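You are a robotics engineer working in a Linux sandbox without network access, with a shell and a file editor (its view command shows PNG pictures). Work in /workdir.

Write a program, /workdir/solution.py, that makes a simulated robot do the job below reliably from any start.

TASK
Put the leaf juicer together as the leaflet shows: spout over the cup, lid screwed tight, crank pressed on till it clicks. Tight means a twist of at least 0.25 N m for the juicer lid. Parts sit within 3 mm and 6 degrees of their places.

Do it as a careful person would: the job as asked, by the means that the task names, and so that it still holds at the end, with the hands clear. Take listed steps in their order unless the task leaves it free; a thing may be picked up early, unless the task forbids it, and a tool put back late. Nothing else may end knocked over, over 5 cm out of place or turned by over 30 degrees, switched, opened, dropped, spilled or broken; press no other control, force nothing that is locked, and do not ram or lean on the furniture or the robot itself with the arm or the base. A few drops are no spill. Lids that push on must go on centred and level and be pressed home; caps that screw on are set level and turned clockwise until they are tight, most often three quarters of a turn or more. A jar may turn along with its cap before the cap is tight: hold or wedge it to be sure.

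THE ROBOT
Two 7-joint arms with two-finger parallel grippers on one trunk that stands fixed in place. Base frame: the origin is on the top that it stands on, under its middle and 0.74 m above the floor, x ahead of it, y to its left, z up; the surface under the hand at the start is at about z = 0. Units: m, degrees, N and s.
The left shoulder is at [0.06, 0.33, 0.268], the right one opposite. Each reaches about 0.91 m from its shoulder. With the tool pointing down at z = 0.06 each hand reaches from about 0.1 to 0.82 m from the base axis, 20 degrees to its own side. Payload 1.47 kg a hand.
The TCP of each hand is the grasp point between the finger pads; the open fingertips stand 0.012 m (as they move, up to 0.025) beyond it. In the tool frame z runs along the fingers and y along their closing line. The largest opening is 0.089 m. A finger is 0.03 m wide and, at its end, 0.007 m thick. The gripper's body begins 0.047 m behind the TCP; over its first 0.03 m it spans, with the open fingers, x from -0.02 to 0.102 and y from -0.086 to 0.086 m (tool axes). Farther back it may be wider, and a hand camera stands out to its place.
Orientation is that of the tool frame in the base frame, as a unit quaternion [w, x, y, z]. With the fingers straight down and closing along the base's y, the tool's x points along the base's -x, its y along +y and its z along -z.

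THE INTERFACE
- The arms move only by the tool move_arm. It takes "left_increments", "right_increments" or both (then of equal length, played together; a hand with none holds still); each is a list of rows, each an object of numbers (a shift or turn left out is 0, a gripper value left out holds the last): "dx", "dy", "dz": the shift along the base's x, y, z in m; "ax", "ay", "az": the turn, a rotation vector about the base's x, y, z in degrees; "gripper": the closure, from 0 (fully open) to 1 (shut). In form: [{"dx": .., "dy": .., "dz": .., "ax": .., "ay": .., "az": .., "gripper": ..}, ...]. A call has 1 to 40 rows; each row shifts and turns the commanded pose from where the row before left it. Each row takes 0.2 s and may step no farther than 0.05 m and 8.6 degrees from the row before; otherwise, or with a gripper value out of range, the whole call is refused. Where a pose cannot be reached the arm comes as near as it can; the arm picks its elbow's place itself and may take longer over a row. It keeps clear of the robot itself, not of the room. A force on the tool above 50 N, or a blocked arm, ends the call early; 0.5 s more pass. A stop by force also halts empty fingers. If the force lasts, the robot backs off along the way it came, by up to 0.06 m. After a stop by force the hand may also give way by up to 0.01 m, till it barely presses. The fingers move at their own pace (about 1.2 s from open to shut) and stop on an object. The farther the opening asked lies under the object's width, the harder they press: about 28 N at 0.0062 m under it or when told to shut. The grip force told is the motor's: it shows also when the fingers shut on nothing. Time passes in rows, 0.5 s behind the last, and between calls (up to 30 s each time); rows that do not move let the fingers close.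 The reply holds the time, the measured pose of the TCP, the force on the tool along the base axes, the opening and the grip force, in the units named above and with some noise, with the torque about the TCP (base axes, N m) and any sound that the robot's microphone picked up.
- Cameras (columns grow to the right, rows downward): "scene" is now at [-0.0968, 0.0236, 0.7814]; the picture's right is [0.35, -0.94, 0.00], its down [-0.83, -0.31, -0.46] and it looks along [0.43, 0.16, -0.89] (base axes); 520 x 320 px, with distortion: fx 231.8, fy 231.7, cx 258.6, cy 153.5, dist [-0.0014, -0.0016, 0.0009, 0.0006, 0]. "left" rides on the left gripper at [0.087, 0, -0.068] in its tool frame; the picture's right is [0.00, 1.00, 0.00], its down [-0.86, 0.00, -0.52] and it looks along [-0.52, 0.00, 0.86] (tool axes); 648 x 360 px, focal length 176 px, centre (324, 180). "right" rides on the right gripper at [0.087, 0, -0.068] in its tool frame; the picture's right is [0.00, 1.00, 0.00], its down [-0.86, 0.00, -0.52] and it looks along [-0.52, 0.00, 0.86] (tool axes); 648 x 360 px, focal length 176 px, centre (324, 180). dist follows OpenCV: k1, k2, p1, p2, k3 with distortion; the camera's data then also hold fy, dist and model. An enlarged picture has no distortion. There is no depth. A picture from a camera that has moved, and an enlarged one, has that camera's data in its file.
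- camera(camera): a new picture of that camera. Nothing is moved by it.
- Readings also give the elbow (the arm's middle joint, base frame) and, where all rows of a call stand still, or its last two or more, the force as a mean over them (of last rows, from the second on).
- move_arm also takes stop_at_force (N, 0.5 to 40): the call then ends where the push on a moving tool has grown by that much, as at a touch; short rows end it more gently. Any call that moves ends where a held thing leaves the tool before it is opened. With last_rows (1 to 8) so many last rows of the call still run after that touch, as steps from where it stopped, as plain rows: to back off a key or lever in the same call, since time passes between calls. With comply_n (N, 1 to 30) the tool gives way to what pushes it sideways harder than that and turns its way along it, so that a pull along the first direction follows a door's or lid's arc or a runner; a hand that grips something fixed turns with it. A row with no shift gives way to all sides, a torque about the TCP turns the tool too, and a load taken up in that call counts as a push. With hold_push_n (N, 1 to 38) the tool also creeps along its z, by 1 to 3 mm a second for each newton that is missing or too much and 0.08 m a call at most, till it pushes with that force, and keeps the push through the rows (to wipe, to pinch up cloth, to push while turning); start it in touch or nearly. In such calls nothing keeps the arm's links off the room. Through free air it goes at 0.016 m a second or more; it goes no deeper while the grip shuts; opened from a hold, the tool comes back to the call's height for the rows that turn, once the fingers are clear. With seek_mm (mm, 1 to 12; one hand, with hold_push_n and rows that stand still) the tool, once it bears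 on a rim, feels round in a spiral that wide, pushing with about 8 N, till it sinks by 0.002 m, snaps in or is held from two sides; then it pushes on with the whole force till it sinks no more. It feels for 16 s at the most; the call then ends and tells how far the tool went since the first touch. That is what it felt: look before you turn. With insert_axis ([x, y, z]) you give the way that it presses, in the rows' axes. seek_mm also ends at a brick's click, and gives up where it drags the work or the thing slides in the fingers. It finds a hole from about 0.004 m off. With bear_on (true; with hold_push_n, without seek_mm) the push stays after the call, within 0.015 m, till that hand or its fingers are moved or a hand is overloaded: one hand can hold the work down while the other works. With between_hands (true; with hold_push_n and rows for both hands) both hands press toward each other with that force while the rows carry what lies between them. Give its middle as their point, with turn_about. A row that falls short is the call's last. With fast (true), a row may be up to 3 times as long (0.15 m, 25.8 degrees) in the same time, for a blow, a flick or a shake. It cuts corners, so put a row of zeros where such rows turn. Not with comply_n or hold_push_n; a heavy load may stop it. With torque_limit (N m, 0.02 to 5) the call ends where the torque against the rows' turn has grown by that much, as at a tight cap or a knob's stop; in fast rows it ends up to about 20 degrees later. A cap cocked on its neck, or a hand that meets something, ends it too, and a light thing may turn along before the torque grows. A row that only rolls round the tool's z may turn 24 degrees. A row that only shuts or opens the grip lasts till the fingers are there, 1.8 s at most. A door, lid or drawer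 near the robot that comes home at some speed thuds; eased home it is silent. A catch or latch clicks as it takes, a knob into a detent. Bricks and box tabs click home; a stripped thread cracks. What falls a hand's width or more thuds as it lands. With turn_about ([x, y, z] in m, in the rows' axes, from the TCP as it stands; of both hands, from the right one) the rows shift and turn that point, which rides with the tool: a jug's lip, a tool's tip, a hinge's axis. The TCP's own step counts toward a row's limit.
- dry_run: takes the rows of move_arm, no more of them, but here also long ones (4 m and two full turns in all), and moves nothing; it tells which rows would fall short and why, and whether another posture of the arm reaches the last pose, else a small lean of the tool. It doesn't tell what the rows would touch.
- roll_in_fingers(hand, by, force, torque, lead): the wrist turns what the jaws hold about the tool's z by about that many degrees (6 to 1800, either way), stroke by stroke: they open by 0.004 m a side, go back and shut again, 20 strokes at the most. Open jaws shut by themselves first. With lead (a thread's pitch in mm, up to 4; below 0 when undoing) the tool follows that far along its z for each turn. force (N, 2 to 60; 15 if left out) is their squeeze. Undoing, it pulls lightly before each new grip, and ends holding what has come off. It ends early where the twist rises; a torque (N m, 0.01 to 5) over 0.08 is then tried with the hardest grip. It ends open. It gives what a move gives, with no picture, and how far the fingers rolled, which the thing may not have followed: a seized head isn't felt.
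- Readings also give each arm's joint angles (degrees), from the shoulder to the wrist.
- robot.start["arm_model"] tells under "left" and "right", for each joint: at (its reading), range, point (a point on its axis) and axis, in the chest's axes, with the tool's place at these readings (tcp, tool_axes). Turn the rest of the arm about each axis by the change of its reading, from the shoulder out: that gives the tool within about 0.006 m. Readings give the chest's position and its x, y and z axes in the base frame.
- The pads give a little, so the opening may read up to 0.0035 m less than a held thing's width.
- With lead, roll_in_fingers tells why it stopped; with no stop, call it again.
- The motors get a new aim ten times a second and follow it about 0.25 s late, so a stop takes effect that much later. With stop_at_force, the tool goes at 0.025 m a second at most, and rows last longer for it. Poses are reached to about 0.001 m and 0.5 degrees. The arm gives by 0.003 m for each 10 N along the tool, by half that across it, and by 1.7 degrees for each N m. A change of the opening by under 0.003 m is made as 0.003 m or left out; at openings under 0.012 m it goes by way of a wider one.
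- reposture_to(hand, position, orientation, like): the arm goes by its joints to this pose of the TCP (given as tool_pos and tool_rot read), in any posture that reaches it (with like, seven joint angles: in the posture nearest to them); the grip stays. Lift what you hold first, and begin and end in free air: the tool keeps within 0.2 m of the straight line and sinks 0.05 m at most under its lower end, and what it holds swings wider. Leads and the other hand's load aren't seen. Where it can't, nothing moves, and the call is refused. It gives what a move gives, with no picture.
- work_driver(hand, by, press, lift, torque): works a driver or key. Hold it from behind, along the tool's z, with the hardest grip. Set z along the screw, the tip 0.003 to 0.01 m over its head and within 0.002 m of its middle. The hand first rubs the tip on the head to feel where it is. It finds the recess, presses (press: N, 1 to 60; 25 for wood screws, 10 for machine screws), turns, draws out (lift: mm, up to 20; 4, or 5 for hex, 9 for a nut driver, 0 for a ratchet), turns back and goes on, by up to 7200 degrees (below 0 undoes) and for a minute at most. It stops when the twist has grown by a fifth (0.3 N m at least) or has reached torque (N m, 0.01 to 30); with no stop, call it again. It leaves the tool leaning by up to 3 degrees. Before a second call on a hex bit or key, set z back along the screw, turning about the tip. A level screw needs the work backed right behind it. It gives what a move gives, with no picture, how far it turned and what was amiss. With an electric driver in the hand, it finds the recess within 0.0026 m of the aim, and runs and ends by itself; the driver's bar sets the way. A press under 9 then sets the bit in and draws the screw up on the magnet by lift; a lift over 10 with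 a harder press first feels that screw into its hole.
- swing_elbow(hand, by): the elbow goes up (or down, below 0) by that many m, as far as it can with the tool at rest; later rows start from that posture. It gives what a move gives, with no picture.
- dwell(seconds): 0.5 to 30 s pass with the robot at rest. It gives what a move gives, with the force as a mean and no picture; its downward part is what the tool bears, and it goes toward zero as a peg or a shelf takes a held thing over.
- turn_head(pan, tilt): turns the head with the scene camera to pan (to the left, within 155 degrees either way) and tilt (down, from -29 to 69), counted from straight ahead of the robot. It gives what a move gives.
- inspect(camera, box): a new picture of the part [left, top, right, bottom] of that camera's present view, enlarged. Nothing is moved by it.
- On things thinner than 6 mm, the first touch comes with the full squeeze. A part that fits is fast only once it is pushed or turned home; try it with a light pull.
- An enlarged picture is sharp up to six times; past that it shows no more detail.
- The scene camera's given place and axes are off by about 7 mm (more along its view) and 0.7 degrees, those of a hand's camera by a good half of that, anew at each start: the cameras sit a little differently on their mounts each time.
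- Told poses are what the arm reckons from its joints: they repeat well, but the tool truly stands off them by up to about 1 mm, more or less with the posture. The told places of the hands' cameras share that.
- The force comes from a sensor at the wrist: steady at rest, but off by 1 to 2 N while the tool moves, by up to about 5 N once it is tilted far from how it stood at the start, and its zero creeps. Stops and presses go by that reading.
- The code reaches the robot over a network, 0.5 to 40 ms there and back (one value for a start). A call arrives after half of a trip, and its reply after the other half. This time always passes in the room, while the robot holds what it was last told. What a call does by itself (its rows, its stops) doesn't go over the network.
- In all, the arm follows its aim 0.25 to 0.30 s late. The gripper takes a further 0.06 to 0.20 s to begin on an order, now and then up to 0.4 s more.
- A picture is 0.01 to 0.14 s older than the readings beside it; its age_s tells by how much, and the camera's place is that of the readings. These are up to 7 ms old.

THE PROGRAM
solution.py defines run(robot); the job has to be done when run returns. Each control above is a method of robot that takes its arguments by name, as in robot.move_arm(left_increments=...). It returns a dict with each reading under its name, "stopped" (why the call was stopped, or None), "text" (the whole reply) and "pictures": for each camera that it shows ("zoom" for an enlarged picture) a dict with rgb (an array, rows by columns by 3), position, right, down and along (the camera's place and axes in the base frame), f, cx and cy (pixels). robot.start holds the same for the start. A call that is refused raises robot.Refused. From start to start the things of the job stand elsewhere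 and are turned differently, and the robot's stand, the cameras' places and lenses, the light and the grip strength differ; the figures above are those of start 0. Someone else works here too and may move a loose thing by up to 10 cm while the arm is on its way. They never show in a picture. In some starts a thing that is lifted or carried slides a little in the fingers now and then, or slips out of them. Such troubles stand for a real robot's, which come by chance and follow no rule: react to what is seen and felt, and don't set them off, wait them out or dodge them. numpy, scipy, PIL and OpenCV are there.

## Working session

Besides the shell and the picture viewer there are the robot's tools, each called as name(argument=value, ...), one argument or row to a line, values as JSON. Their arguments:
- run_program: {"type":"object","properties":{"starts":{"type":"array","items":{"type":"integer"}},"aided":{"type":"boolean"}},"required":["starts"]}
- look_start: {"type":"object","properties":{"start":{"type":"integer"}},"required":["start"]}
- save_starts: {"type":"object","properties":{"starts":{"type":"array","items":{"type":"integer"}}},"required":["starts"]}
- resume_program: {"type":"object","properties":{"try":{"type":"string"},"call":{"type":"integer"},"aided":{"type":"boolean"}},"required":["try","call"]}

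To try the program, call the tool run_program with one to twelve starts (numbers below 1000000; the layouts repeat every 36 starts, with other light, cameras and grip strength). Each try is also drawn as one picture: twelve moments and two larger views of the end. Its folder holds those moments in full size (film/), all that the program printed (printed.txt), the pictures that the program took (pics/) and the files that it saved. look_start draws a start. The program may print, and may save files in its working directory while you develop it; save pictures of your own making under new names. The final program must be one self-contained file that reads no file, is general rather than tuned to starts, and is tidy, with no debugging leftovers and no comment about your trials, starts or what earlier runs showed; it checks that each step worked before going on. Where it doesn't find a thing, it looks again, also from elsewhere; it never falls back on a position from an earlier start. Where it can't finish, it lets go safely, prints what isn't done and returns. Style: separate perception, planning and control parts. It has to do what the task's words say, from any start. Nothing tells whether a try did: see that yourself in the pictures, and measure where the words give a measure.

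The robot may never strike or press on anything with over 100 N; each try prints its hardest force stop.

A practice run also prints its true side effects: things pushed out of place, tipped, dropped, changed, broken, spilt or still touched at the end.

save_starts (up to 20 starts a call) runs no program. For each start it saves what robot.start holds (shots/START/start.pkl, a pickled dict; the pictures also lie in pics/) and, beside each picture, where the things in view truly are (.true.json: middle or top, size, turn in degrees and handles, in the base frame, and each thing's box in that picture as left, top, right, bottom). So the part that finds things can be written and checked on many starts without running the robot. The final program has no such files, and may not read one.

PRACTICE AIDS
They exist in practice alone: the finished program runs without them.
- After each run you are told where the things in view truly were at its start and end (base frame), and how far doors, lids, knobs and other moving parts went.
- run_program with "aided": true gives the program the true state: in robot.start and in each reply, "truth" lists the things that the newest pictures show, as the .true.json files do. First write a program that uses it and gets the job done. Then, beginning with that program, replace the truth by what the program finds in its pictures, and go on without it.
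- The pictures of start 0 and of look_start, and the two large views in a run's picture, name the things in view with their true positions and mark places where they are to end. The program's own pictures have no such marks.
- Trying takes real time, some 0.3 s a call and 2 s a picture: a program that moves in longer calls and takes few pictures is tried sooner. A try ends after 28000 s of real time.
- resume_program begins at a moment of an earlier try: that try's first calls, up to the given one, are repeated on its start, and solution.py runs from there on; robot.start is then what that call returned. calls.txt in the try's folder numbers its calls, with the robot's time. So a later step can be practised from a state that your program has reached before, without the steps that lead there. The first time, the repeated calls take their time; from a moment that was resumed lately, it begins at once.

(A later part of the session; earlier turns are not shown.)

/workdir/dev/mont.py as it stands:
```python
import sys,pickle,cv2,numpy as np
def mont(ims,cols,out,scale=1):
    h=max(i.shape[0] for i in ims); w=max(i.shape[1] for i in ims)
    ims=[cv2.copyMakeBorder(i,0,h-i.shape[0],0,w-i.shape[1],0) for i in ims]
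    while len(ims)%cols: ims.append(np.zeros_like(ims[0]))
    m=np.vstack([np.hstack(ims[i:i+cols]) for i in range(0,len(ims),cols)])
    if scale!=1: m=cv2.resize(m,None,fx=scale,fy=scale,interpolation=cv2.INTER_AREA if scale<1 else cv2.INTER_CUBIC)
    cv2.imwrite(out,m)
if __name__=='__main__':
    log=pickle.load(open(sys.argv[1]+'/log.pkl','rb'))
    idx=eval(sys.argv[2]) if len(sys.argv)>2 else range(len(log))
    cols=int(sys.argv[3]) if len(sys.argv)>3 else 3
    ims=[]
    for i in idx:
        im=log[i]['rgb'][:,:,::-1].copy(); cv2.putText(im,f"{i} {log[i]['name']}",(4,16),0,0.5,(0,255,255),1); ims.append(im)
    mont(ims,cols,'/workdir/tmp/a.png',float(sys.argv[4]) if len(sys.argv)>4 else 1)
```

```bash
cd /workdir && cat src/25_arm.py src/27_world.py src/50_routes.py
```

```text
class Arm:
    """One arm's chain of joints. Postures are rows of seven angles in radians."""

    def __init__(self, model, chest):
        points = apply(chest, model["point"])
        self.axes = unit(np.array(model["axis"])) @ chest[:3, :3].T
        self.home = chest @ pose(model["tcp"], Rotation.from_matrix(np.transpose(model["tool_axes"])).as_matrix())
        for joint, angle in enumerate(model["at"]):
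            undo = pose(points[joint]) @ turn(self.axes[joint], -angle) @ pose(-points[joint])
            points[joint:], self.home = apply(undo, points[joint:]), undo @ self.home
            self.axes[joint:] = self.axes[joint:] @ undo[:3, :3].T
        self.points, self.shoulder = points, points[1]
        self.foot = shift(*self.shoulder[:2])
        self.handed = np.sign(self.axes[0, 2])
        self.limits = np.radians(model["range"]).T
        self.skews = np.cross(np.eye(3), self.axes[:, None])
        balls = [(link, self.shoulder + np.multiply(place, (MM, self.handed * MM, MM)), radius * MM)
                 for link, start, end, radius in ARM_RODS
                 for place in np.linspace(start, end, int(np.linalg.norm(np.subtract(end, start)) / 40) + 2)]
        self.ball_links, self.ball_centres, self.ball_radii = map(np.array, zip(*balls))

    def links(self, postures):
        """How each link has moved from where it is when the arm stands straight up."""
        moved = np.tile(np.eye(4), (len(postures), 8, 1, 1))
        angles = postures[:, :, None, None]
        spins = np.eye(3) + np.sin(angles) * self.skews + (1 - np.cos(angles)) * (self.skews @ self.skews)
        moved[:, 1:, :3, :3] = spins
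        moved[:, 1:, :3, 3] = self.points - (spins @ self.points[..., None])[..., 0]
        for joint in range(1, 7):
            moved[:, joint + 1] = moved[:, joint] @ moved[:, joint + 1]
        return moved

    def tools(self, postures):
        return self.links(postures)[:, 7] @ self.home

    def balls(self, postures):
        moved = self.links(postures)[:, self.ball_links]
        return (moved[..., :3, :3] @ self.ball_centres[..., None])[..., 0] + moved[..., :3, 3]

    def solve(self, targets, postures, rounds=8, locked=()):
        """Postures that put the tool on the targets with the least turning, and whether each does."""
        for _ in range(rounds):
            moved = self.links(postures)
            tools, spins = moved[:, 7] @ self.home, moved[:, :7, :3, :3]
            axes = (spins @ self.axes[..., None])[..., 0]
            levers = tools[:, None, :3, 3] - moved[:, :7, :3, 3] - (spins @ self.points[..., None])[..., 0]
            effects = np.concatenate([np.cross(axes, levers), 0.3 * axes], 2)
            effects[:, list(locked)] = 0
            twists = Rotation.from_matrix(targets[:, :3, :3] @ tools[:, :3, :3].transpose(0, 2, 1)).as_rotvec()
            errors = np.c_[targets[:, :3, 3] - tools[:, :3, 3], 0.3 * twists]
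            damped = effects.transpose(0, 2, 1) @ effects + 1e-4 * np.eye(6)
            steps = (effects @ np.linalg.solve(damped, errors[..., None]))[..., 0]
            postures = postures + steps / np.maximum(1, abs(steps).max(1, keepdims=True) / 0.5)
        return postures, np.linalg.norm(errors, axis=1) < 0.5 * MM

    def postures(self, targets, swivel):
        """Elbow-up postures for the targets, with the upper arm rolled by this angle."""
        away = targets[:, :3, 3] - 0.25 * targets[:, :3, 2] - self.shoulder
        seeds = np.tile(np.radians([0, 0, swivel, 110, 0, 70, 0]), (len(targets), 1))
        seeds[:, 0] = self.handed * np.arctan2(away[:, 1], away[:, 0]) - 0.7 * seeds[:, 2]
        roll = self.tools(seeds)[:, :3, :3].transpose(0, 2, 1) @ targets[:, :3, :3]
        seeds[:, 6] = np.sign(self.axes[6] @ self.home[:3, 2]) * np.arctan2(roll[:, 1, 0] - roll[:, 0, 1],
                                                                             roll[:, 0, 0] + roll[:, 1, 1])
        postures, solved = self.solve(targets, seeds, 16, locked=[2])
        return np.radians(wrap(np.degrees(postures))), solved

    def slack(self, postures):
        """How many degrees the nearest joint stop is away."""
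        return np.degrees(np.minimum(postures - self.limits[0], self.limits[1] - postures)).min(-1)


class World:
    """What is known so far of the robot and of the things round it."""

    def __init__(self, start):
        chest = pose(start["chest position"], np.transpose(start["chest axes"]))
        self.arms = {side: Arm(start["arm_model"][side], chest) for side in SIDES}
        self.postures, self.tools, self.openings = {}, {}, {}
        self.table = None
        self.places = {}    # poses of the things that stand somewhere
        self.fitted = []    # the parts that are in the juicer
        self.loads = {}     # for a hand that holds a part: the part and its pose in the tool's frame
        self.read(start)

    def read(self, reply):
        for side in SIDES:
            rotation = Rotation.from_quat(np.roll(reply[f"{side}_tool_rot"], -1)).as_matrix()
            self.tools[side] = pose(reply[f"{side}_tool_pos"], rotation)
            self.postures[side] = np.radians(reply[f"{side}_joint angles"])
            self.openings[side] = reply[f"{side}_opening"]

    def load_pose(self, side):
        return self.tools[side] @ self.loads[side][1]

    def things(self, without=()):
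        """The placed shapes of what stands on the table or is held."""
        held = [(part, self.load_pose(side)) for side, (part, _) in self.loads.items()]
        return [(thing.shape, frame) for thing, frame in [*self.places.items(), *held] if thing not in without]

    def stands(self):
        """The placed shapes of those parts of the robot that never move."""
        return [(MAST, np.eye(4))] + [(ARM_FOOT, arm.foot) for arm in self.arms.values()]

    def body(self, side):
        """The placed shapes of an arm and its hand."""
        arm = self.arms[side]
        return [(Shape(Balls(arm.balls(self.postures[side][None])[0], arm.ball_radii)), np.eye(4)),
                (gripper(round(self.openings[side] / MM)), self.tools[side])]

    def robot_shapes(self):
        return self.stands() + self.body("left") + self.body("right")

    def on_table(self, points, margin):
        return (abs(apply(inverse(self.table), points)[:, :2]) < TABLE_HALF - margin).all(1)

    def table_points(self, spacing, margin, z=0.0):
        spans = [np.arange(margin - half, half - margin, spacing) for half in TABLE_HALF]
        return apply(self.table, grid(*spans, [z]))


def room_at(points, solids):
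    """How far points lie from the nearest of these placed shapes."""
    return np.min([shape.gap(frame, points) for shape, frame in solids], axis=0)


# ======================================================================================
# Planning: ways through the air
# ======================================================================================

LOW_THINGS = 0.11      # no loose part stands higher
TALL_THINGS = 0.28     # nor does the leaflet
MARGIN = 0.025         # kept from everything on the way


class Airspace:
    """Finds postures and routes that keep an arm, its hand and its load clear of everything."""

    def __init__(self, world):
        self.world = world
        self.perches = {side: self.high_postures(arm) for side, arm in world.arms.items()}

    @staticmethod
    def high_postures(arm):
        """Postures all round the shoulder with the hand high up, pointing down."""
        radius, bearing, roll = grid([0.27, 0.42, 0.58], range(-170, 180, 20), [-135, -65, 0, 65, 135]).T
        tools = (flat_pose(*arm.shoulder[:2], 0.36, bearing) @ flat_pose(radius, 0, 0, 180 + roll)) @ TOOL_DOWN
        postures, solved = arm.postures(tools, 0)
        return postures[solved & (arm.slack(postures) > 4)]

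    def balls(self, side, postures, opening=None):
        """Balls that wrap the arm, its hand and its load in each posture: centres, radii and link numbers."""
        arm = self.world.arms[side]
        centres, radii = hand_balls(self.world.openings[side] if opening is None else opening)
        if side in self.world.loads and opening is None:
            part, grasp = self.world.loads[side]
            centres, radii = np.vstack([centres, apply(grasp, part.shape.middle)]), np.r_[radii, part.shape.radius]
        return (np.concatenate([arm.balls(postures), apply(arm.tools(postures), centres)], 1),
                np.r_[arm.ball_radii, radii], np.r_[arm.ball_links, np.full(len(radii), 8)])

    def tall_things(self):
        tall = [(thing.shape, frame) for thing, frame in self.world.places.items()
                if apply(frame, thing.shape.skin)[:, 2].max() > LOW_THINGS]
        return tall + [(WALLS, self.world.table)]

    def rooms(self, centres, radii, links, solids):
        """For each posture, the room left to each solid, to the robot's stands and to the arm itself."""
        outer, wrist, upper = links >= 4, links >= 6, links <= 3
        rooms = [(shape.gap(frame, centres) - radii).min(1) for shape, frame in solids]
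        rooms.append((room_at(centres[:, outer], self.world.stands()) - radii[outer]).min(1))
        between = np.linalg.norm(centres[:, wrist, None] - centres[:, None, upper], axis=3)
        rooms.append((between - radii[wrist, None] - radii[upper]).min((1, 2)))
        return np.transpose(rooms)

    def flight_rooms(self, side, postures, solids):
        """As `rooms`, and the height over what may stand on the table as well."""
        centres, radii, links = self.balls(side, postures)
        floor = np.where((links >= 4) & (leaflet not in self.world.places), TALL_THINGS, LOW_THINGS)
        return np.c_[self.rooms(centres, radii, links, solids), (centres[..., 2] - radii - floor).min(1)]

    def wrapped(self, side, postures):
        """An arm in all of these postures at once, as a placed shape."""
        centres, radii, _ = self.balls(side, postures)
        return Shape(Balls(centres.reshape(-1, 3), np.tile(radii, len(postures)))), np.eye(4)

    def free_perches(self, side, solids):
        perches = self.perches[side]
        return perches[self.flight_rooms(side, perches, solids).min(1) > MARGIN]

    def route(self, side, goal):
        """Postures to go through, by straight lines of the joints, to the goal; None if there is no way."""
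        arm, start = self.world.arms[side], self.world.postures[side]
        solids = self.tall_things() + [self.wrapped(other(side), self.world.postures[other(side)][None])]
        ends = np.array([start, goal])
        end_rooms, end_balls = self.flight_rooms(side, ends, solids), self.balls(side, ends)[0]

        def passable(postures):
            away = np.linalg.norm(self.balls(side, postures)[0][:, None] - end_balls, axis=3).mean(2)
            needed = np.minimum(MARGIN, (end_rooms + 0.1 * away[..., None]).min(1) - 4 * MM)
            return (self.flight_rooms(side, postures, solids) >= needed).all()

        raised, solved = arm.solve(shift(z=0.12) @ arm.tools(ends), ends)
        nodes = np.vstack([ends, raised[solved & (arm.slack(raised) > 2)], self.free_perches(side, solids)])
        queue, before = [(0, 0, 0, 0)], {}
        for _ in range(600):
            while queue and queue[0][2] in before:
                heapq.heappop(queue)
            if not queue or 1 in before:
                break
            _, spent, node, last = heapq.heappop(queue)
            if node == 0 or passable(joint_line(nodes[last], nodes[node])):
                before[node] = last
                costs = spent + 0.3 + effort(nodes - nodes[node])
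                for onward in set(range(len(nodes))) - set(before):
                    heapq.heappush(queue, (costs[onward] + 1.3 * effort(goal - nodes[onward]), costs[onward], onward, node))
        if 1 not in before:
            return None
        path = [1]
        while path[0] != 0:
            path.insert(0, before[path[0]])
        return [leg for a, b in zip(path, path[1:]) for leg in short_legs(arm, nodes[a], nodes[b])]

    def refuges(self, side, postures):
        """Postures that take an arm out of the other one's way through these, the best first; none if it is."""
        way = self.wrapped(other(side), postures)
        present = self.world.postures[side]
        perches = np.vstack([present, self.free_perches(side, self.tall_things())])
        centres, radii, _ = self.balls(side, perches)
        room = np.array([(way[0].gap(way[1], balls) - radii).min() for balls in centres])
        order = np.argsort(0.01 * effort(perches - present) - np.minimum(room, 0.12))
        return [] if room[0] > min(0.06, room.max() - 0.01) else perches[order[:6]]

    def lookouts(self, points):
        """For postures of either arm: the side, the posture, and how well its camera sees each point."""
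        screens = self.world.things() + self.world.stands()
        found = []
        for side, arm in self.world.arms.items():
            perches = self.free_perches(side, self.tall_things())
            for posture, camera in zip(perches, arm.tools(perches) @ CAMERA_MOUNT):
                x, y, z = apply(inverse(camera), points).T
                ranges = np.linalg.norm(points - camera[:3, 3], axis=1)
                seen = (abs(x) < 1.3 * z) & (y > -0.85 * z) & (y < 0.1 * z) & (ranges < 0.65)
                if seen.any():
                    seen[seen] = np.isinf(range_to(screens, camera[:3, 3], unit(points[seen] - camera[:3, 3])))
                    found.append((side, posture, seen * (1.2 - ranges)))
        return found


def other(side):
    return SIDES[1 - SIDES.index(side)]


def effort(turns):
    """How much of a move these joint turns are; the last joint counts least."""
    return np.linalg.norm(turns * (1, 1, 1, 1, 0.6, 0.6, 0.35), axis=-1)


def joint_line(start, end):
    return np.linspace(start, end, int(effort(end - start) / 0.06) + 2)


def short_legs(arm, start, end):
    """Cuts a line of the joints into legs in which the tool neither swings wide nor sags."""
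    path = arm.tools(np.linspace(start, end, 9))[:, :3, 3]
    wide = np.linalg.norm(path - np.linspace(path[0], path[-1], 9), axis=1).max()
    if wide < 0.13 and path[:, 2].min() > path[[0, -1], 2].min() - 0.025:
        return [end]
    return short_legs(arm, start, (start + end) / 2) + short_legs(arm, (start + end) / 2, end)
```

```bash
cd /workdir && cat src/55_grasps.py tmp/plan.py dev/lib.py dev/build.sh
```

```text
# ======================================================================================
# Planning: which hand takes a part how, and where to
# ======================================================================================

@dataclasses.dataclass
class Site:
    """A pose of the tool that an arm can come straight down to."""

    tool: np.ndarray
    lift: float
    above: np.ndarray     # the posture over it
    down: np.ndarray      # the posture at it
    cost: float


@dataclasses.dataclass
class Move:
    """One carry of a part: into the juicer or, if it has to be turned up or passed on, to a spot on the table."""

    part: Thing
    side: str
    grip: Grip
    hold: np.ndarray      # the tool's pose in the part's frame
    pick: Site
    drop: Site = None
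    target: np.ndarray = None
    seats: bool = False
    cost: float = 0.0


def shortfall(values, ample, least):
    """A cost that is 0 for ample values, nears 1 as they shrink and is endless below the least."""
    return np.where(values < least, np.inf, np.maximum(0, 1 - values / ample) ** 2)


class Planner:
    def __init__(self, world, airspace):
        self.world, self.airspace = world, airspace
        self.spoilt = []     # sides and tool poses at which something has gone wrong

    def next_move(self, part):
        """The first carry of the cheapest way to get a part into the juicer."""
        best = None
        for stops in range(3):
            move = self.best_move(part, self.world.places[part], stops)
            if move and (best is None or move.cost < best.cost):
                best = move
            if best and (best.cost < 8 or stops):
                return best
        raise Trouble(f"neither hand can bring the {part.name} to its place")

    def best_move(self, part, place, stops):
        picks = self.picks(part, place)
        if stops == 0:
            return min(self.fittings(part, picks), key=lambda move: move.cost, default=None)
        options = []
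        for move in self.stagings(part, picks):
            onward = self.best_move(part, move.target, stops - 1)
            if onward:
                options.append(dataclasses.replace(move, cost=move.cost + onward.cost + 3))
        return min(options, key=lambda move: move.cost, default=None)

    def picks(self, part, place):
        """All ways to take up a part that lies at this pose."""
        moves = []
        for side, grip in itertools.product(SIDES, part.grips):
            holds = np.array([grip.hold(bearing) for bearing in grip.bearings])
            sites = self.sites(side, part, grip.width + grip.spare, place @ holds, self.lift(part, place))
            moves += [Move(part, side, grip, hold, site,
                           cost=site.cost + 0.5 * effort(site.above - self.world.postures[side]))
                      for hold, site in zip(holds, sites) if site]
        return moves

    def fittings(self, part, picks):
        """Those picks that can go on into the juicer, each with where it ends."""
        seat = self.world.places[base] @ part.seat_pose
        moves = []
        for (side, grip), alike in itertools.groupby(picks, lambda pick: (pick.side, pick.grip)):
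            if grip.seats:
                alike = sorted(alike, key=lambda pick: pick.cost)[:None if part.keyed else 1]
                yaws = [0] if part.keyed else range(0, 360, 15)
                moves += self.carries(side, part, [(pick, seat @ turn(Z_AXIS, yaw)) for pick in alike for yaw in yaws], True)
        return moves

    def stagings(self, part, picks):
        """The best few carries to a free spot on the table, for each hand, grip and way to lie there."""
        spots = self.free_spots(part)
        moves = []
        for (side, _), alike in itertools.groupby(picks, lambda pick: (pick.side, pick.grip)):
            alike = sorted(alike, key=lambda pick: pick.cost)
            for rest in part.rest_poses:
                pick = next((pick for pick in alike if handy((rest @ pick.hold)[None])[0]), None)
                centred = pose(-apply(rest, part.shape.middle) * (1, 1, 0)) @ rest
                best = [min(self.carries(side, part, [(pick, flat_pose(*spot, yaw) @ centred) for yaw in range(0, 360, 30)],
                                         False), key=lambda move: move.cost, default=None) for spot in spots if pick]
                moves += [move for move in best if move][:3]
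        return moves

    def carries(self, side, part, pairs, seats):
        """Moves for pairs of a pick and a target, as far as the arm can set the part down there."""
        tools = np.array([target @ pick.hold for pick, target in pairs])
        grip = pairs[0][0].grip
        sites = self.sites(side, part, grip.width + min(grip.spare, 12), tools, self.lift(part, pairs[0][1]))
        return [dataclasses.replace(pick, drop=site, target=target, seats=seats,
                                    cost=pick.cost + site.cost + 0.3 * effort(site.above - pick.pick.above))
                for (pick, target), site in zip(pairs, sites) if site]

    def free_spots(self, part):
        """A few clear spots on the table, those first that both arms reach with ease."""
        points = self.world.table_points(0.025, 0.1, 0.02)
        room = room_at(points, self.world.things(without=[part]) + self.world.stands() + [(WALLS, self.world.table)])
        reaches = np.array([np.linalg.norm(points[:, :2] - arm.shoulder[:2], axis=1) for arm in self.world.arms.values()])
        awkward = np.maximum(0, abs(reaches - 0.45) - 0.12)
        merits = np.where(room > 0.065, 1 + 3 * np.minimum(room, 0.13) - awkward.sum(0) - 2 * awkward.min(0), 0)
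        return [(x, y, 0) for x, y, _ in peaks(points, merits, 0.12, 6, 0)]

    def lift(self, part, place):
        """How far a part has to rise from this pose to pass over everything near it."""
        tops = [apply(frame, thing.shape.skin)[:, 2].max() for thing, frame in self.world.places.items()
                if thing in self.world.fitted and np.linalg.norm((frame - place)[:2, 3]) < 0.13]
        return max(tops + [LOW_THINGS]) + MARGIN + 0.005 + part.shape.radius - apply(place, part.shape.middle)[2]

    def sites(self, side, part, opening_mm, tools, lift):
        """For each tool pose a site, or None where the hand or the arm can't get there."""
        arm, sites = self.world.arms[side], [None] * len(tools)
        wrists = np.linalg.norm(tools[:, :3, 3] - 0.25 * tools[:, :3, 2] - arm.shoulder, axis=1)
        costs = np.where(handy(tools) & (wrists < 0.74), 0, np.inf)
        for other_side, tool in self.spoilt:
            costs += 3 * (other_side == side) * (abs(tools - tool).max((1, 2)) < 0.3)
        solids = self.world.things(without=[part]) + [(WALLS, self.world.table)]
        chosen = np.flatnonzero(np.isfinite(costs))
        if len(chosen):
            costs[chosen] += 4 * shortfall(self.hand_room(opening_mm, tools[chosen], solids), 0.02, 2 * MM)
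        for swivel in (0, 35, -35, 70, -70):
            chosen = [index for index, site in enumerate(sites)
                      if np.isfinite(costs[index]) and (site is None or site.cost > costs[index] + 0.5 + abs(swivel) / 100)]
            if not chosen:
                break
            postures, strain = self.descents(side, tools[chosen], lift, swivel, solids)
            for index, above, down, cost in zip(chosen, postures[0], postures[-1], costs[chosen] + strain):
                if cost < (sites[index].cost if sites[index] else np.inf):
                    sites[index] = Site(tools[index], lift, above, down, cost)
        return sites

    def hand_room(self, opening_mm, tools, solids):
        """The least room that the hand has on its way down to each of these poses."""
        hand = gripper(round(opening_mm))
        middle = tools[:, :3, 3].mean(0)
        near = [(shape, frame) for shape, frame in solids + self.world.stands() if shape.gap(frame, middle) < 0.2]
        room = np.where(apply(tools, hand.skin)[..., 2].min(1) > 0.5 * MM, 0.1, -1)
        centres, radii = hand_balls(opening_mm * MM)
        for rise, (shape, frame) in itertools.product((0, 0.03, 0.07), near):
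            raised = shift(z=rise) @ tools
            close = (room > 0) & ((shape.gap(frame, apply(raised, centres)) - radii).min(1) < 0.02)
            if close.any():
                room[close] = np.minimum(room[close], shape.gap(frame, apply(raised[close], hand.skin)).min(1))
        return room

    def descents(self, side, tools, lift, swivel, solids):
        """The postures over, halfway down to and at each tool pose, and how hard these are on the arm."""
        arm = self.world.arms[side]
        above, solved = arm.postures(shift(z=lift) @ tools, swivel)
        postures, strain = [above], abs(swivel) / 100
        for rise in (lift / 2, 0):
            lower, reached = arm.solve(shift(z=rise) @ tools, postures[-1], 6)
            postures.append(lower)
            solved &= reached
        solids = [(shape, frame) for shape, frame in solids if shape.radius > 0.1]
        rooms = []
        for stage in postures:
            centres, radii, links = self.airspace.balls(side, stage, WIDEST / 2)
            kept = links < 8 if stage is not above else links <= 8
            rooms.append(self.airspace.rooms(centres[:, kept], radii[kept], links[kept], solids).min(1))
            rooms.append((centres[:, links < 8, 2] - radii[links < 8]).min(1))
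        stages = np.array(postures)
        strain = (strain + 4 * shortfall(np.min(rooms, 0), 0.05, 0.01) + 2 * shortfall(arm.slack(stages).min(0), 20, 2)
                  + 3 * shortfall(np.degrees(stages[..., 3]).min(0), 60, 25)
                  + shortfall(abs(np.degrees(stages[..., 5])).min(0), 20, 5))
        return stages, np.where(solved, strain, np.inf)


def handy(tools):
    """Whether the fingers point down or slant, closing level, with the camera not underneath."""
    return (tools[:, 2, 2] < -0.35) & (abs(tools[:, 2, 1]) < 0.15) & (tools[:, 2, 0] > -0.15)
exec(open('/workdir/dev/lib.py').read())
rooms=pickle.load(open('tmp/rooms.pkl','rb'))
def world_for(s):
    st,tr=shot(s); w=World(st); F,LF,B=rooms.get(s+36,rooms[s])
    if s==0: LF=None; B=rooms[0][2]
    if s==5: B=rooms[5][2]; LF=rooms[5][1]
    w.table=F; w.places[leaflet]=truepose(tr['juicer leaflet']) if 'juicer leaflet' in tr else LF; w.places[base]=B
    for n,t in tr.items():
        if 'leaflet' not in n: w.places[NAMES[n]]=truepose(t)
    return w
def simulate(s,verbose=False):
    w=world_for(s); A=Airspace(w); P=Planner(w,A); log=[]; t0=time.time()
    class L:
        def __call__(self,c,hand=None,like=None,**k):
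            w.postures[hand]=np.radians(like); w.tools[hand]=w.arms[hand].tools(w.postures[hand][None])[0]; legs.append(hand[0]); return {'stopped':None}
    M=Motion(L(),w,A); M.check_load=lambda s:None
    for part in PARTS:
        if part not in w.places: log.append(part.name+'?'); w.places[part]=w.places[base]@part.seat_pose; w.fitted.append(part); continue
        for k in range(3):
            legs=[]
            try:
                m=P.next_move(part); w.openings[m.side]=WIDEST
                M.travel(m.side,m.pick.above,[m.pick.down,m.drop.above,m.drop.down]); w.loads[m.side]=(part,inverse(m.hold)); del w.places[part]; w.openings[m.side]=m.grip.width*MM
                M.travel(m.side,m.drop.above,[m.drop.down]); del w.loads[m.side]; w.places[part]=m.target
                log.append(f"{part.name[:3]}{'' if m.seats else '*'}:{''.join(legs)} {m.pick.cost:.1f}/{m.drop.cost:.1f}")
                if m.seats: break
            except Trouble as e:
                log.append(f'{part.name} FAIL {e}'); w.loads.clear(); w.places[part]=w.places[base]@part.seat_pose; break
        w.fitted.append(part)
    print(s,f'{time.time()-t0:.0f}s',' | '.join(log),flush=True)
if __name__=='__main__':
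    for s in eval(sys.argv[1]): simulate(s)
import os; os.environ["OPENBLAS_NUM_THREADS"]="1"
import sys,pickle,glob,json,os,time
for _f in sorted(glob.glob('/workdir/src/*.py')): exec(compile(open(_f).read(),_f,'exec'))
sys.path.insert(0,'/workdir/dev')
from mont import mont
np.set_printoptions(precision=2,suppress=True,linewidth=170)
def shot(s):
    st=pickle.load(open(f'/workdir/shots/{s}/start.pkl','rb')); tr={}
    for f in glob.glob(f'/workdir/shots/{s}/**/*.true.json',recursive=True):
        for t in json.load(open(f))['things']: tr[t['name']]=t
    return st,tr
def rec(d):
    out=[]; f=open(glob.glob(f'/workdir/runs/{d}')[0]+'/rec.pkl','rb')
    while True:
        try: n,kw,r=pickle.load(f)
        except EOFError: return out
        if isinstance(r,dict):
            for p in r['pictures'].values(): p['rgb']=cv2.imdecode(np.frombuffer(p['rgb'],np.uint8),1)
        out.append((n,kw,r))
def toolpose(st,h): return pose(st[h+'_tool_pos'],Rotation.from_quat(st[h+'_tool_rot'],scalar_first=True).as_matrix())
def campose(p): return pose(p['position'],Rotation.from_matrix(np.column_stack([p['right'],p['down'],p['along']])).as_matrix())
def overlay(v,items,scale=2,crop=None,sp=4,hide=True):
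    im=cv2.resize(v.picture.rgb.astype(np.uint8)[:,:,::-1],None,fx=scale,fy=scale,interpolation=cv2.INTER_CUBIC); al=[]
    for sh,fr in items:
        P,T=sh.visible_edges(apply(inverse(fr),v.eye),sp*v.pixel_size(fr[:3,3])); P=apply(fr,P)
        uv=(v.project(P)+0.5)*scale-0.5; al.append(uv)
        ok=v.picture.shows(uv/scale)
        if hide: ok&=range_to(v.screens,v.eye,unit(P-v.eye))>np.linalg.norm(P-v.eye,axis=1)
        for u in uv[ok]: cv2.circle(im,(int(u[0]*16),int(u[1]*16)),12,(255,255,0),-1,cv2.LINE_AA,4)
    if crop:
        uv=np.vstack(al); lo=np.maximum(uv.min(0)-crop,0).astype(int); hi=(uv.max(0)+crop).astype(int); im=im[lo[1]:hi[1],lo[0]:hi[0]]
    return im
NAMES={'juice cup':cup,'foam sieve':sieve,'spouted bowl':bowl,'strainer basket':basket,'seal ring':ring,'juicer auger':auger,'juicer lid':lid,'juicer crank':crank,'juicer leaflet':leaflet}
CEN={cup:(0,0,26),sieve:(0,0,12),bowl:(16,0,35),basket:(0,0,30.5),ring:(0,0,5),auger:(0,0,52.5),lid:(0,0,21.5),crank:(32.5,0,21)}
def truepose(t):
    th=NAMES[t['name']]
    if th is leaflet: return flat_pose(*t['centre'][:2],0,t['yaw'])@shift(0,-0.09,0)@turn(X_AXIS,-27.8)
    return flat_pose(*t['centre'],t['yaw'])@turn(X_AXIS,t['tilt'])@pose(-np.array(CEN[th])*MM)
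cv2.setNumThreads(1)
#!/bin/sh
# build.sh [final]
cd /workdir
if [ "$1" = final ]; then cat src/*.py > solution.py; else cat src/*.py dev/trace.py dev/rec.py > solution.py; fi
python3 -c "import ast;ast.parse(open('/workdir/solution.py').read())"; wc -l solution.py
```

```bash
cd /workdir && cat src/30_views.py src/35_fit.py src/40_detect.py
```

```text
# ======================================================================================
# Perception: pictures and views
# ======================================================================================

# Redness, blueness and lightness of each paint beside the table's, and how much they vary.
TABLE_PAINT = ((0, 0, -0.05), (0.014, 0.018, 0.35))
PAINTS = {
    "white": ((-0.04, 0.09, -0.1), (0.02, 0.03, 0.45)),
    "paper": ((-0.04, 0.09, 0.15), (0.025, 0.03, 0.3)),
    "steel": ((-0.035, 0.1, -0.3), (0.025, 0.04, 0.35)),
    "dim": ((-0.06, 0.17, -0.8), (0.03, 0.06, 0.5)),
    "black": ((-0.04, 0.15, -1.1), (0.04, 0.07, 0.35)),
    "glass": ((-0.08, 0.07, -0.08), (0.02, 0.025, 0.18)),
    "tile": ((-0.14, 0.06, -0.1), (0.025, 0.03, 0.35)),
    "brown": ((0.13, 0.05, -1.1), (0.06, 0.07, 0.4)),
    "red": ((0.6, 0.02, -0.7), (0.25, 0.08, 0.45)),
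    "orange": ((0.48, -0.4, -0.6), (0.12, 0.18, 0.4)),
    "lime": ((-0.47, -0.6, -0.5), (0.09, 0.13, 0.35)),
    "pine": ((-0.48, -0.05, -0.8), (0.12, 0.07, 0.45)),
}


class Lens:
    """What is learnt about a camera: how it truly sits, and the colour that the table has in it."""

    def __init__(self):
        self.correction = np.eye(4)
        self.table_tint = None


class Picture:
    """A camera's picture, and the maps of colours and edges that are drawn from it."""

    def __init__(self, shot, lens):
        self.lens, self.rgb = lens, np.asarray(shot["rgb"], np.float32)
        self.size = np.array(self.rgb.shape[1::-1])
        self.focal, self.centre = shot["f"], np.array([shot["cx"], shot["cy"]]) - 0.5
        self.tones = cv2.GaussianBlur(np.log(self.rgb + 25), (0, 0), 0.8)
        self.grains = {}

    def shows(self, pixels, margin=2):
        off = abs(pixels - (self.size - 1) / 2) - ((self.size - 1) / 2 - margin)
        return np.maximum(off[..., 0], off[..., 1]) < 0

    def read(self, image, pixels, *layer):
        """Values of a map of this picture, which may be coarser than the picture."""
        row, column = (np.clip((pixels[..., axis] + 0.5) * (count / self.size[axis]), 0, count - 1).astype(int)
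                       for axis, count in zip((1, 0), image.shape))
        return image[(row, column, *layer)]

    def tints(self):
        """Redness, blueness and lightness, such that a shadow changes only the last."""
        red, green, blue = cv2.split(cv2.GaussianBlur(np.log(self.rgb + 6), (0, 0), 0.8))
        light = (red + green + blue) / 3
        return np.dstack([red - green, blue - green - 0.07 * light, light])

    def density(self, paint):
        """How likely each pixel's colour is for a paint."""
        centre, spread = np.float32(paint)
        scaled = cv2.transform(self.tints, np.c_[np.eye(3), -centre - self.lens.table_tint] / spread[:, None])
        return cv2.pow(cv2.transform(scaled * scaled, np.array([[1, 1, 1, 6]]) / 6), -4) / spread.prod()

    def table_odds(self):
        """From -1 to 1, whether the table's top is what the picture shows around each pixel."""
        return np.clip(4 * cv2.blur(1 / (1 + 300 / self.density(TABLE_PAINT)), (7, 7)) - 2.6, -1, 1)

    def paint_odds(self):
        """From -1 to 1, whether each pixel shows a paint rather than the table or anything else."""
        table = self.density(TABLE_PAINT)
        return cv2.merge([2 / (1 + (table + 0.04 / math.prod(paint[1])) / self.density(paint)) - 1
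                          for paint in PAINTS.values()])

    def grain(self, blur):
        """Edge directions as doubled angles: of length near 1 on a clear edge, near 0 on a plain area."""
        if blur and blur not in self.grains:
            self.grains[blur] = cv2.GaussianBlur(self.grain(0), (0, 0), blur)
        elif blur not in self.grains:
            dx, dy = (cv2.Sobel(self.tones, cv2.CV_32F, *order, scale=0.125) for order in ((1, 0), (0, 1)))
            xx, xy, yy = (cv2.GaussianBlur((a * b).sum(2), (0, 0), 0.7) for a, b in ((dx, dx), (dx, dy), (dy, dy)))
            floor = max(4 * float(np.quantile(xx + yy, 0.25)), 1e-4)
            self.grains[0] = np.dstack([xx - yy, 2 * xy]) / (xx + yy + floor)[..., None]
        return self.grains[blur]

    def edge_support(self, pixels, normals, blur=0):
        """How well the picture's edges agree with these, from -1 to 1."""
        grain, nx, ny = self.read(self.grain(blur), pixels), normals[..., 0], normals[..., 1]
        return grain[..., 0] * (nx * nx - ny * ny) + grain[..., 1] * 2 * nx * ny

    def nearest_edges(self, pixels, normals, reach):
        """Offsets along the normals to the best edge within reach (in pixels), and how clear each is."""
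        offsets = np.arange(-reach - 1.5, reach + 1.6, 0.5)
        tangents = np.c_[normals[:, 1], -normals[:, 0]]
        profile = 0
        for aside in (-2, 0, 2):
            spots = ((pixels + aside * tangents)[:, None] + offsets[:, None] * normals[:, None]).astype(np.float32)
            profile = profile + cv2.remap(self.tones, spots, None, cv2.INTER_CUBIC, borderMode=cv2.BORDER_REPLICATE) / 3
        slope = np.linalg.norm(profile[:, 2:] - profile[:, :-2], axis=2)
        before, here, after = slope[:, :-2], slope[:, 1:-1], slope[:, 2:]
        clarity = here ** 2 / (here ** 2 + 0.02 ** 2)
        merit = ((here >= before) & (here > after)) * clarity * here ** 0.25 / (1 + (offsets[2:-2] / reach) ** 2)
        rows, best = np.arange(len(pixels)), merit.argmax(1)
        a, b, c = before[rows, best], here[rows, best], after[rows, best]
        offset = offsets[2:-2][best] + np.clip(0.25 * (c - a) / np.maximum(2 * b - a - c, 1e-6), -0.25, 0.25)
        aligned = np.clip(1 + self.edge_support(pixels + offset[:, None] * normals, normals), 0, 1)
        return offset, clarity[rows, best] * (merit[rows, best] > 0) * aligned


class View:
    """A picture with its camera's pose, and with the placed shapes that are known to cover parts of it."""

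    def __init__(self, picture, frame, screens=()):
        self.picture, self.frame, self.screens = picture, frame, list(screens)
        self.eye, self.into_camera = frame[:3, 3], inverse(frame)

    def behind(self, screens):
        return View(self.picture, self.frame, self.screens + screens)

    def project(self, points):
        local = apply(self.into_camera, points)
        return local[..., :2] / np.maximum(local[..., 2:], 1e-3) * self.picture.focal + self.picture.centre

    def pixel_size(self, points):
        return np.maximum(apply(self.into_camera, points)[..., 2], 0.02) / self.picture.focal

    def normals(self, points, tangents):
        """Pixels of edge points, and the directions across the edges there."""
        pixels = self.project(points)
        along = unit(self.project(points + 0.1 * MM * tangents) - pixels)
        return pixels, np.stack([-along[..., 1], along[..., 0]], -1)

    def uncovered(self):
        """A coarse map of where no screen covers the picture."""
        columns, rows = self.picture.size // 3
        pixels = (grid(range(rows), range(columns))[:, ::-1] + 0.5) * self.picture.size / (columns, rows) - 0.5
        rays = unit(np.c_[(pixels - self.picture.centre) / self.picture.focal, np.ones(len(pixels))])
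        free = np.isinf(range_to(self.screens, self.eye, rays @ self.frame[:3, :3].T))
        return cv2.erode(free.reshape(rows, columns).astype(np.uint8), np.ones((3, 3))) > 0

    def sees(self, pixels):
        return self.picture.shows(pixels) & self.picture.read(self.uncovered, pixels)

    def sample(self, image, points, *layer):
        """Values of a map of the picture at these points; 0 where they can't be seen."""
        pixels = self.project(points)
        return self.picture.read(image, pixels, *layer) * self.sees(pixels)

    def edges_of(self, shape, frame):
        """Points and tangents along the edges of a placed shape that are in view, and which share these are."""
        spacing = max(4 * self.pixel_size(apply(frame, shape.middle)), shape.radius / 40)
        points, tangents = shape.visible_edges(apply(inverse(frame), self.eye), spacing)
        points, tangents = apply(frame, points), tangents @ frame[:3, :3].T
        seen = (self.picture.shows(self.project(points), 4)
                & (range_to(self.screens, self.eye, unit(points - self.eye)) > np.linalg.norm(points - self.eye, axis=1)))
        return points[seen], tangents[seen], seen.sum() / max(len(seen), 1)

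    def paint_blob(self, paint, points, radius):
        """By how much a paint is commoner within a radius of these points than just beyond it."""
        size = self.picture.size
        sums = cv2.integral(np.clip(self.picture.paint_odds[..., paint], 0, 1)
                            * cv2.resize(self.uncovered.astype(np.float32), tuple(map(int, size))))
        pixels, half = self.project(points), radius / self.pixel_size(points)[:, None]

        def total(reach):
            (left, top), (right, bottom) = (np.clip(pixels + way * reach, 0, size).astype(int).T for way in (-1, 1))
            return sums[bottom, right] - sums[bottom, left] - sums[top, right] + sums[top, left]

        return (total(half) - (total(3 * half) - total(2 * half)) / 5) / (2 * half[:, 0]) ** 2


def range_to(solids, eye, rays):
    """How far rays from an eye run before they meet one of these placed shapes, its own housing apart."""
    nearest = np.full(len(rays), np.inf)
    for shape, frame in solids:
        centre = apply(frame, shape.middle) - eye
        spare = centre @ centre - shape.radius ** 2
        near = rays @ centre > (np.sqrt(spare) if spare > 0 else -np.inf)
        if near.any():
            hits = shape.first_hit(frame, eye, rays[near])
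            nearest[near] = np.minimum(nearest[near], np.where(hits > 0.03, hits, np.inf).min(0))
    return nearest


# ======================================================================================
# Perception: measuring poses by edges
# ======================================================================================

@dataclasses.dataclass
class Fit:
    frame: np.ndarray
    agreement: float    # share of the edges in view that the pictures show where they should be
    in_view: float      # share of the edges that is in view


class Slack:
    """How far a pose may be off: three shifts in mm and three turns, along and about the axes of a pivot."""

    def __init__(self, expected, shifts, turns, pivot=None):
        self.expected = expected
        self.pivot = pose(expected[:3, 3]) if pivot is None else pivot
        self.spread = np.r_[np.multiply(shifts, MM), np.radians(turns)]

    def frame(self, twist):
        return self.pivot @ twist_pose(twist) @ inverse(self.pivot) @ self.expected

    def effects(self, view, points, pixels, normals):
        """How many pixels each edge point moves across its edge for each unit of a twist."""
        nudged = view.project(points + 0.1 * MM * self.pivot[:3, :3].T[:, None])
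        push = ((nudged - pixels) * normals).sum(2).T / (0.1 * MM)
        return np.c_[push, np.cross(apply(inverse(self.pivot), points), push)]


def refine(sights, slack, twist, reaches):
    """Draws shapes onto the nearest edges in pictures. `sights` holds pairs of a view and a shape."""
    for reach in reaches:
        rows, shares = [], []
        for view, shape in sights:
            points, tangents, share = view.edges_of(shape, slack.frame(twist))
            shares.append(share)
            if len(points):
                pixels, normals = view.normals(points, tangents)
                rows.append((slack.effects(view, points, pixels, normals),
                             *view.picture.nearest_edges(pixels, normals, reach)))
        if not rows:
            return Fit(slack.expected, 0.0, 0.0)
        effects, offsets, clarity = map(np.concatenate, zip(*rows))
        step = np.zeros(6)
        for tolerance in np.geomspace(reach, max(0.8, reach / 4), 8):
            weights = 0.2 * clarity / (1 + ((offsets - effects @ step) / tolerance) ** 2) ** 2
            step = np.linalg.solve(effects.T @ (effects * weights[:, None]) + np.diag(slack.spread ** -2),
                                   effects.T @ (weights * offsets) - twist / slack.spread ** 2)
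        twist = twist + step
    return Fit(slack.frame(twist), np.mean(clarity * (abs(offsets - effects @ step) < 1)), max(shares))


def measure(sights, slack, tries=3):
    """The pose within the slack that best lays the shapes on their edges in the pictures."""
    twists = np.random.default_rng(0).normal(size=(2000, 6)) * 1.3 * slack.spread
    support = -0.004 * ((twists / slack.spread) ** 2).sum(1)
    for view, shape in sights:
        points, tangents, _ = view.edges_of(shape, slack.expected)
        if len(points):
            points, tangents = (array[::len(points) // 150 + 1] for array in (points, tangents))
            moves = twists[:, None, :3] + np.cross(twists[:, None, 3:], apply(inverse(slack.pivot), points))
            pixels = view.project(points + moves @ slack.pivot[:3, :3].T)
            support += (view.picture.edge_support(pixels, view.normals(points, tangents)[1], 2)
                        * view.picture.shows(pixels)).mean(1) / len(sights)
    starts = [np.zeros(6), *twists[np.argsort(-support)[:tries]]]
    return max((refine(sights, slack, twist, (6, 4, 2.5, 2, 1.5)) for twist in starts), key=lambda fit: fit.agreement)


# ======================================================================================
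# Perception: finding things
# ======================================================================================

Aspect = collections.namedtuple("Aspect", "edges tangents patches paints weights halo")
SLANT = (1, -2, 2)   # an ordinary direction to see a thing from


@functools.cache
def aspect(shape, direction):
    """What a shape shows toward a direction. Paints that cover little of it weigh more for their area."""
    eye = shape.middle + max(0.35, 3 * shape.radius) * unit(np.array(direction))
    patches, paints, halo = shape.visible_patches(eye)
    painted = np.array([paint in PAINTS for paint in paints], bool)
    paints = np.array([list(PAINTS).index(paint) for paint in paints[painted]], int)
    weights = (np.bincount(paints)[paints] / max(len(paints), 1)) ** -0.5
    return Aspect(*shape.visible_edges(eye, shape.radius / 6), patches[painted], paints, weights, halo)


def main_paint(shape):
    return np.bincount(aspect(shape, SLANT).paints).argmax()


def likeness(view, shape, frames, blur=None):
    """For each pose, how much of the picture's colours and, given a blur, edges the shape explains: about 1 at best."""
    eyes = ((view.eye - frames[:, :3, 3])[:, None] @ frames[:, :3, :3])[:, 0]
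    codes = np.rint(3 * unit(eyes - shape.middle)).astype(int)
    _, firsts, groups = np.unique(codes @ [49, 7, 1], return_index=True, return_inverse=True)
    usual, odds, result = aspect(shape, SLANT), view.picture.paint_odds, np.zeros(len(frames))
    for group, first in enumerate(firsts):
        look, chosen = aspect(shape, tuple(codes[first])), frames[groups == group]
        merit = view.sample(odds, apply(chosen, look.patches), look.paints) @ look.weights / usual.weights.sum()
        spilt = view.sample(odds, apply(chosen, look.halo), main_paint(shape))
        merit -= np.maximum(spilt, 0).sum(1) / len(usual.halo)
        if blur is not None:
            points = apply(chosen, look.edges)
            pixels, normals = view.normals(points, look.tangents @ chosen[:, :3, :3].transpose(0, 2, 1))
            support = (view.picture.edge_support(pixels, normals, blur) - 0.2) * view.sees(pixels)
            merit = 0.5 * merit + 0.8 * support.sum(1) / len(usual.edges)
        result[groups == group] = merit
    return result


def peaks(guesses, merits, apart, count, least):
    """The best rows of x, y and yaw, leaving out those that are much like a better one."""
    chosen = []
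    while len(chosen) < count and merits.max(initial=least) > least:
        chosen.append(guesses[merits.argmax()])
        alike = ((np.linalg.norm(guesses[:, :2] - chosen[-1][:2], axis=1) < apart)
                 & (abs(wrap(guesses[:, 2] - chosen[-1][2])) < 50))
        merits = np.where(alike, least, merits)
    return chosen


def search(views, thing, rest, allowed, yaws=None):
    """Likely poses of a thing that lies in one way on the table, as pairs of merit and pose, the best first.

    `allowed` tells for points whether the thing's middle may be there.
    """
    shape, middle = thing.shape, apply(rest, thing.shape.middle)
    step = shape.radius / 6
    if yaws is None:
        yaws = [0] if thing.plain and abs(rest[2, 2]) > 0.99 else range(0, 360, 20)

    def frames(guesses):
        x, y, yaw = np.transpose(guesses)
        if len(yaws) == 1:
            yaw = np.degrees(np.arctan2(views[0].eye[1] - y, views[0].eye[0] - x))
        return flat_pose(x, y, 0, yaw) @ pose(-middle * (1, 1, 0)) @ rest

    def merits(guesses, fineness=None):
        size = np.median([view.pixel_size(np.r_[guesses[0, :2], middle[2]]) for view in views])
        return sum(likeness(view, shape, frames(guesses), fineness and min(8, round(0.5 * fineness / size)))
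                   for view in views)

    spots = grid(*[np.arange(-1.1, 1.1, step)] * 2, middle[2:])
    spots = spots[allowed(spots)]
    if shape.radius < 0.15:
        blobs = sum(view.paint_blob(main_paint(shape), spots, 0.6 * shape.radius) for view in views)
        centres = np.reshape(peaks(spots, blobs, 1.2 * shape.radius, 5, 0.02), (-1, 3))
        spots = spots[(np.linalg.norm(spots[:, None] - centres, axis=2) < 0.7 * shape.radius).any(1)]
    if not len(spots):
        return []
    guesses = np.c_[np.repeat(spots[:, :2], len(yaws), 0), np.tile(yaws, len(spots))]
    guesses = guesses[np.argsort(-merits(guesses))[:400]]
    nudges = grid(*[np.linspace(-0.7, 0.7, 5) * step] * 2, np.linspace(-12, 12, 5) if len(yaws) > 1 else [0])
    found = []
    for guess in peaks(guesses, merits(guesses, step), shape.radius / 2, 3, 0.05):
        near = merits(guess + nudges, step / 3)
        found.append((near.max(), frames(guess + nudges[[near.argmax()]])[0]))
    return sorted(found, key=lambda pair: -pair[0])


def table_tint(view, points):
    """The commonest plain colour at these points of the picture."""
    picture, pixels = view.picture, view.project(points)
    plain = view.sees(pixels) & (np.linalg.norm(picture.read(picture.grain(2), pixels), axis=1) < 0.2)
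    tints = picture.read(picture.tints, pixels[plain])
    if len(tints) < 30:
        return None
    alike = (abs(tints[::len(tints) // 200 + 1, None, :2] - tints[:, :2]) < (0.02, 0.035)).all(2)
    return np.median(tints[alike[alike.sum(1).argmax()]], axis=0)


def find_table(views):
    """The table's frame: where its top covers most of the table's colour, backed by the wall's."""
    cell, steps = 0.02, np.arange(-1.5, 1.5, 0.02)
    spots = grid(steps, steps, [0])
    votes = sum(view.sample(view.picture.table_odds, spots) for view in views)
    votes = np.clip(votes, -1, 1).reshape(len(steps), -1).astype(np.float32)
    best, frame = -np.inf, None
    for yaw in range(0, 180, 2):
        index = ((apply(turn(Z_AXIS, yaw), spots)[:, 1::-1] - steps[0]) / cell).astype(np.float32)
        turned = cv2.remap(votes, index.reshape(*votes.shape, 2), None, cv2.INTER_LINEAR)
        covered = cv2.blur(turned, tuple(np.rint(2 * TABLE_HALF[::-1] / cell).astype(int)))
        if covered.max() > best:
            best, frame = covered.max(), turn(Z_AXIS, yaw) @ pose(spots[covered.argmax()])
    slack = Slack(frame, (20, 20, 0.1), (0.01, 0.01, 2))
    frame = refine([(view, TABLE) for view in views], slack, np.zeros(6), (8, 5, 3)).frame
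    wall = grid(np.arange(-0.7, 0.7, 0.02), [TABLE_HALF[1]], np.arange(0.04, 0.4, 0.02))

    def backing(table):
        paint = list(PAINTS).index("tile")
        return sum(np.maximum(view.sample(view.picture.paint_odds, apply(table, wall), paint), 0).sum() for view in views)

    return max(frame, frame @ turn(Z_AXIS, 180), key=backing)
```

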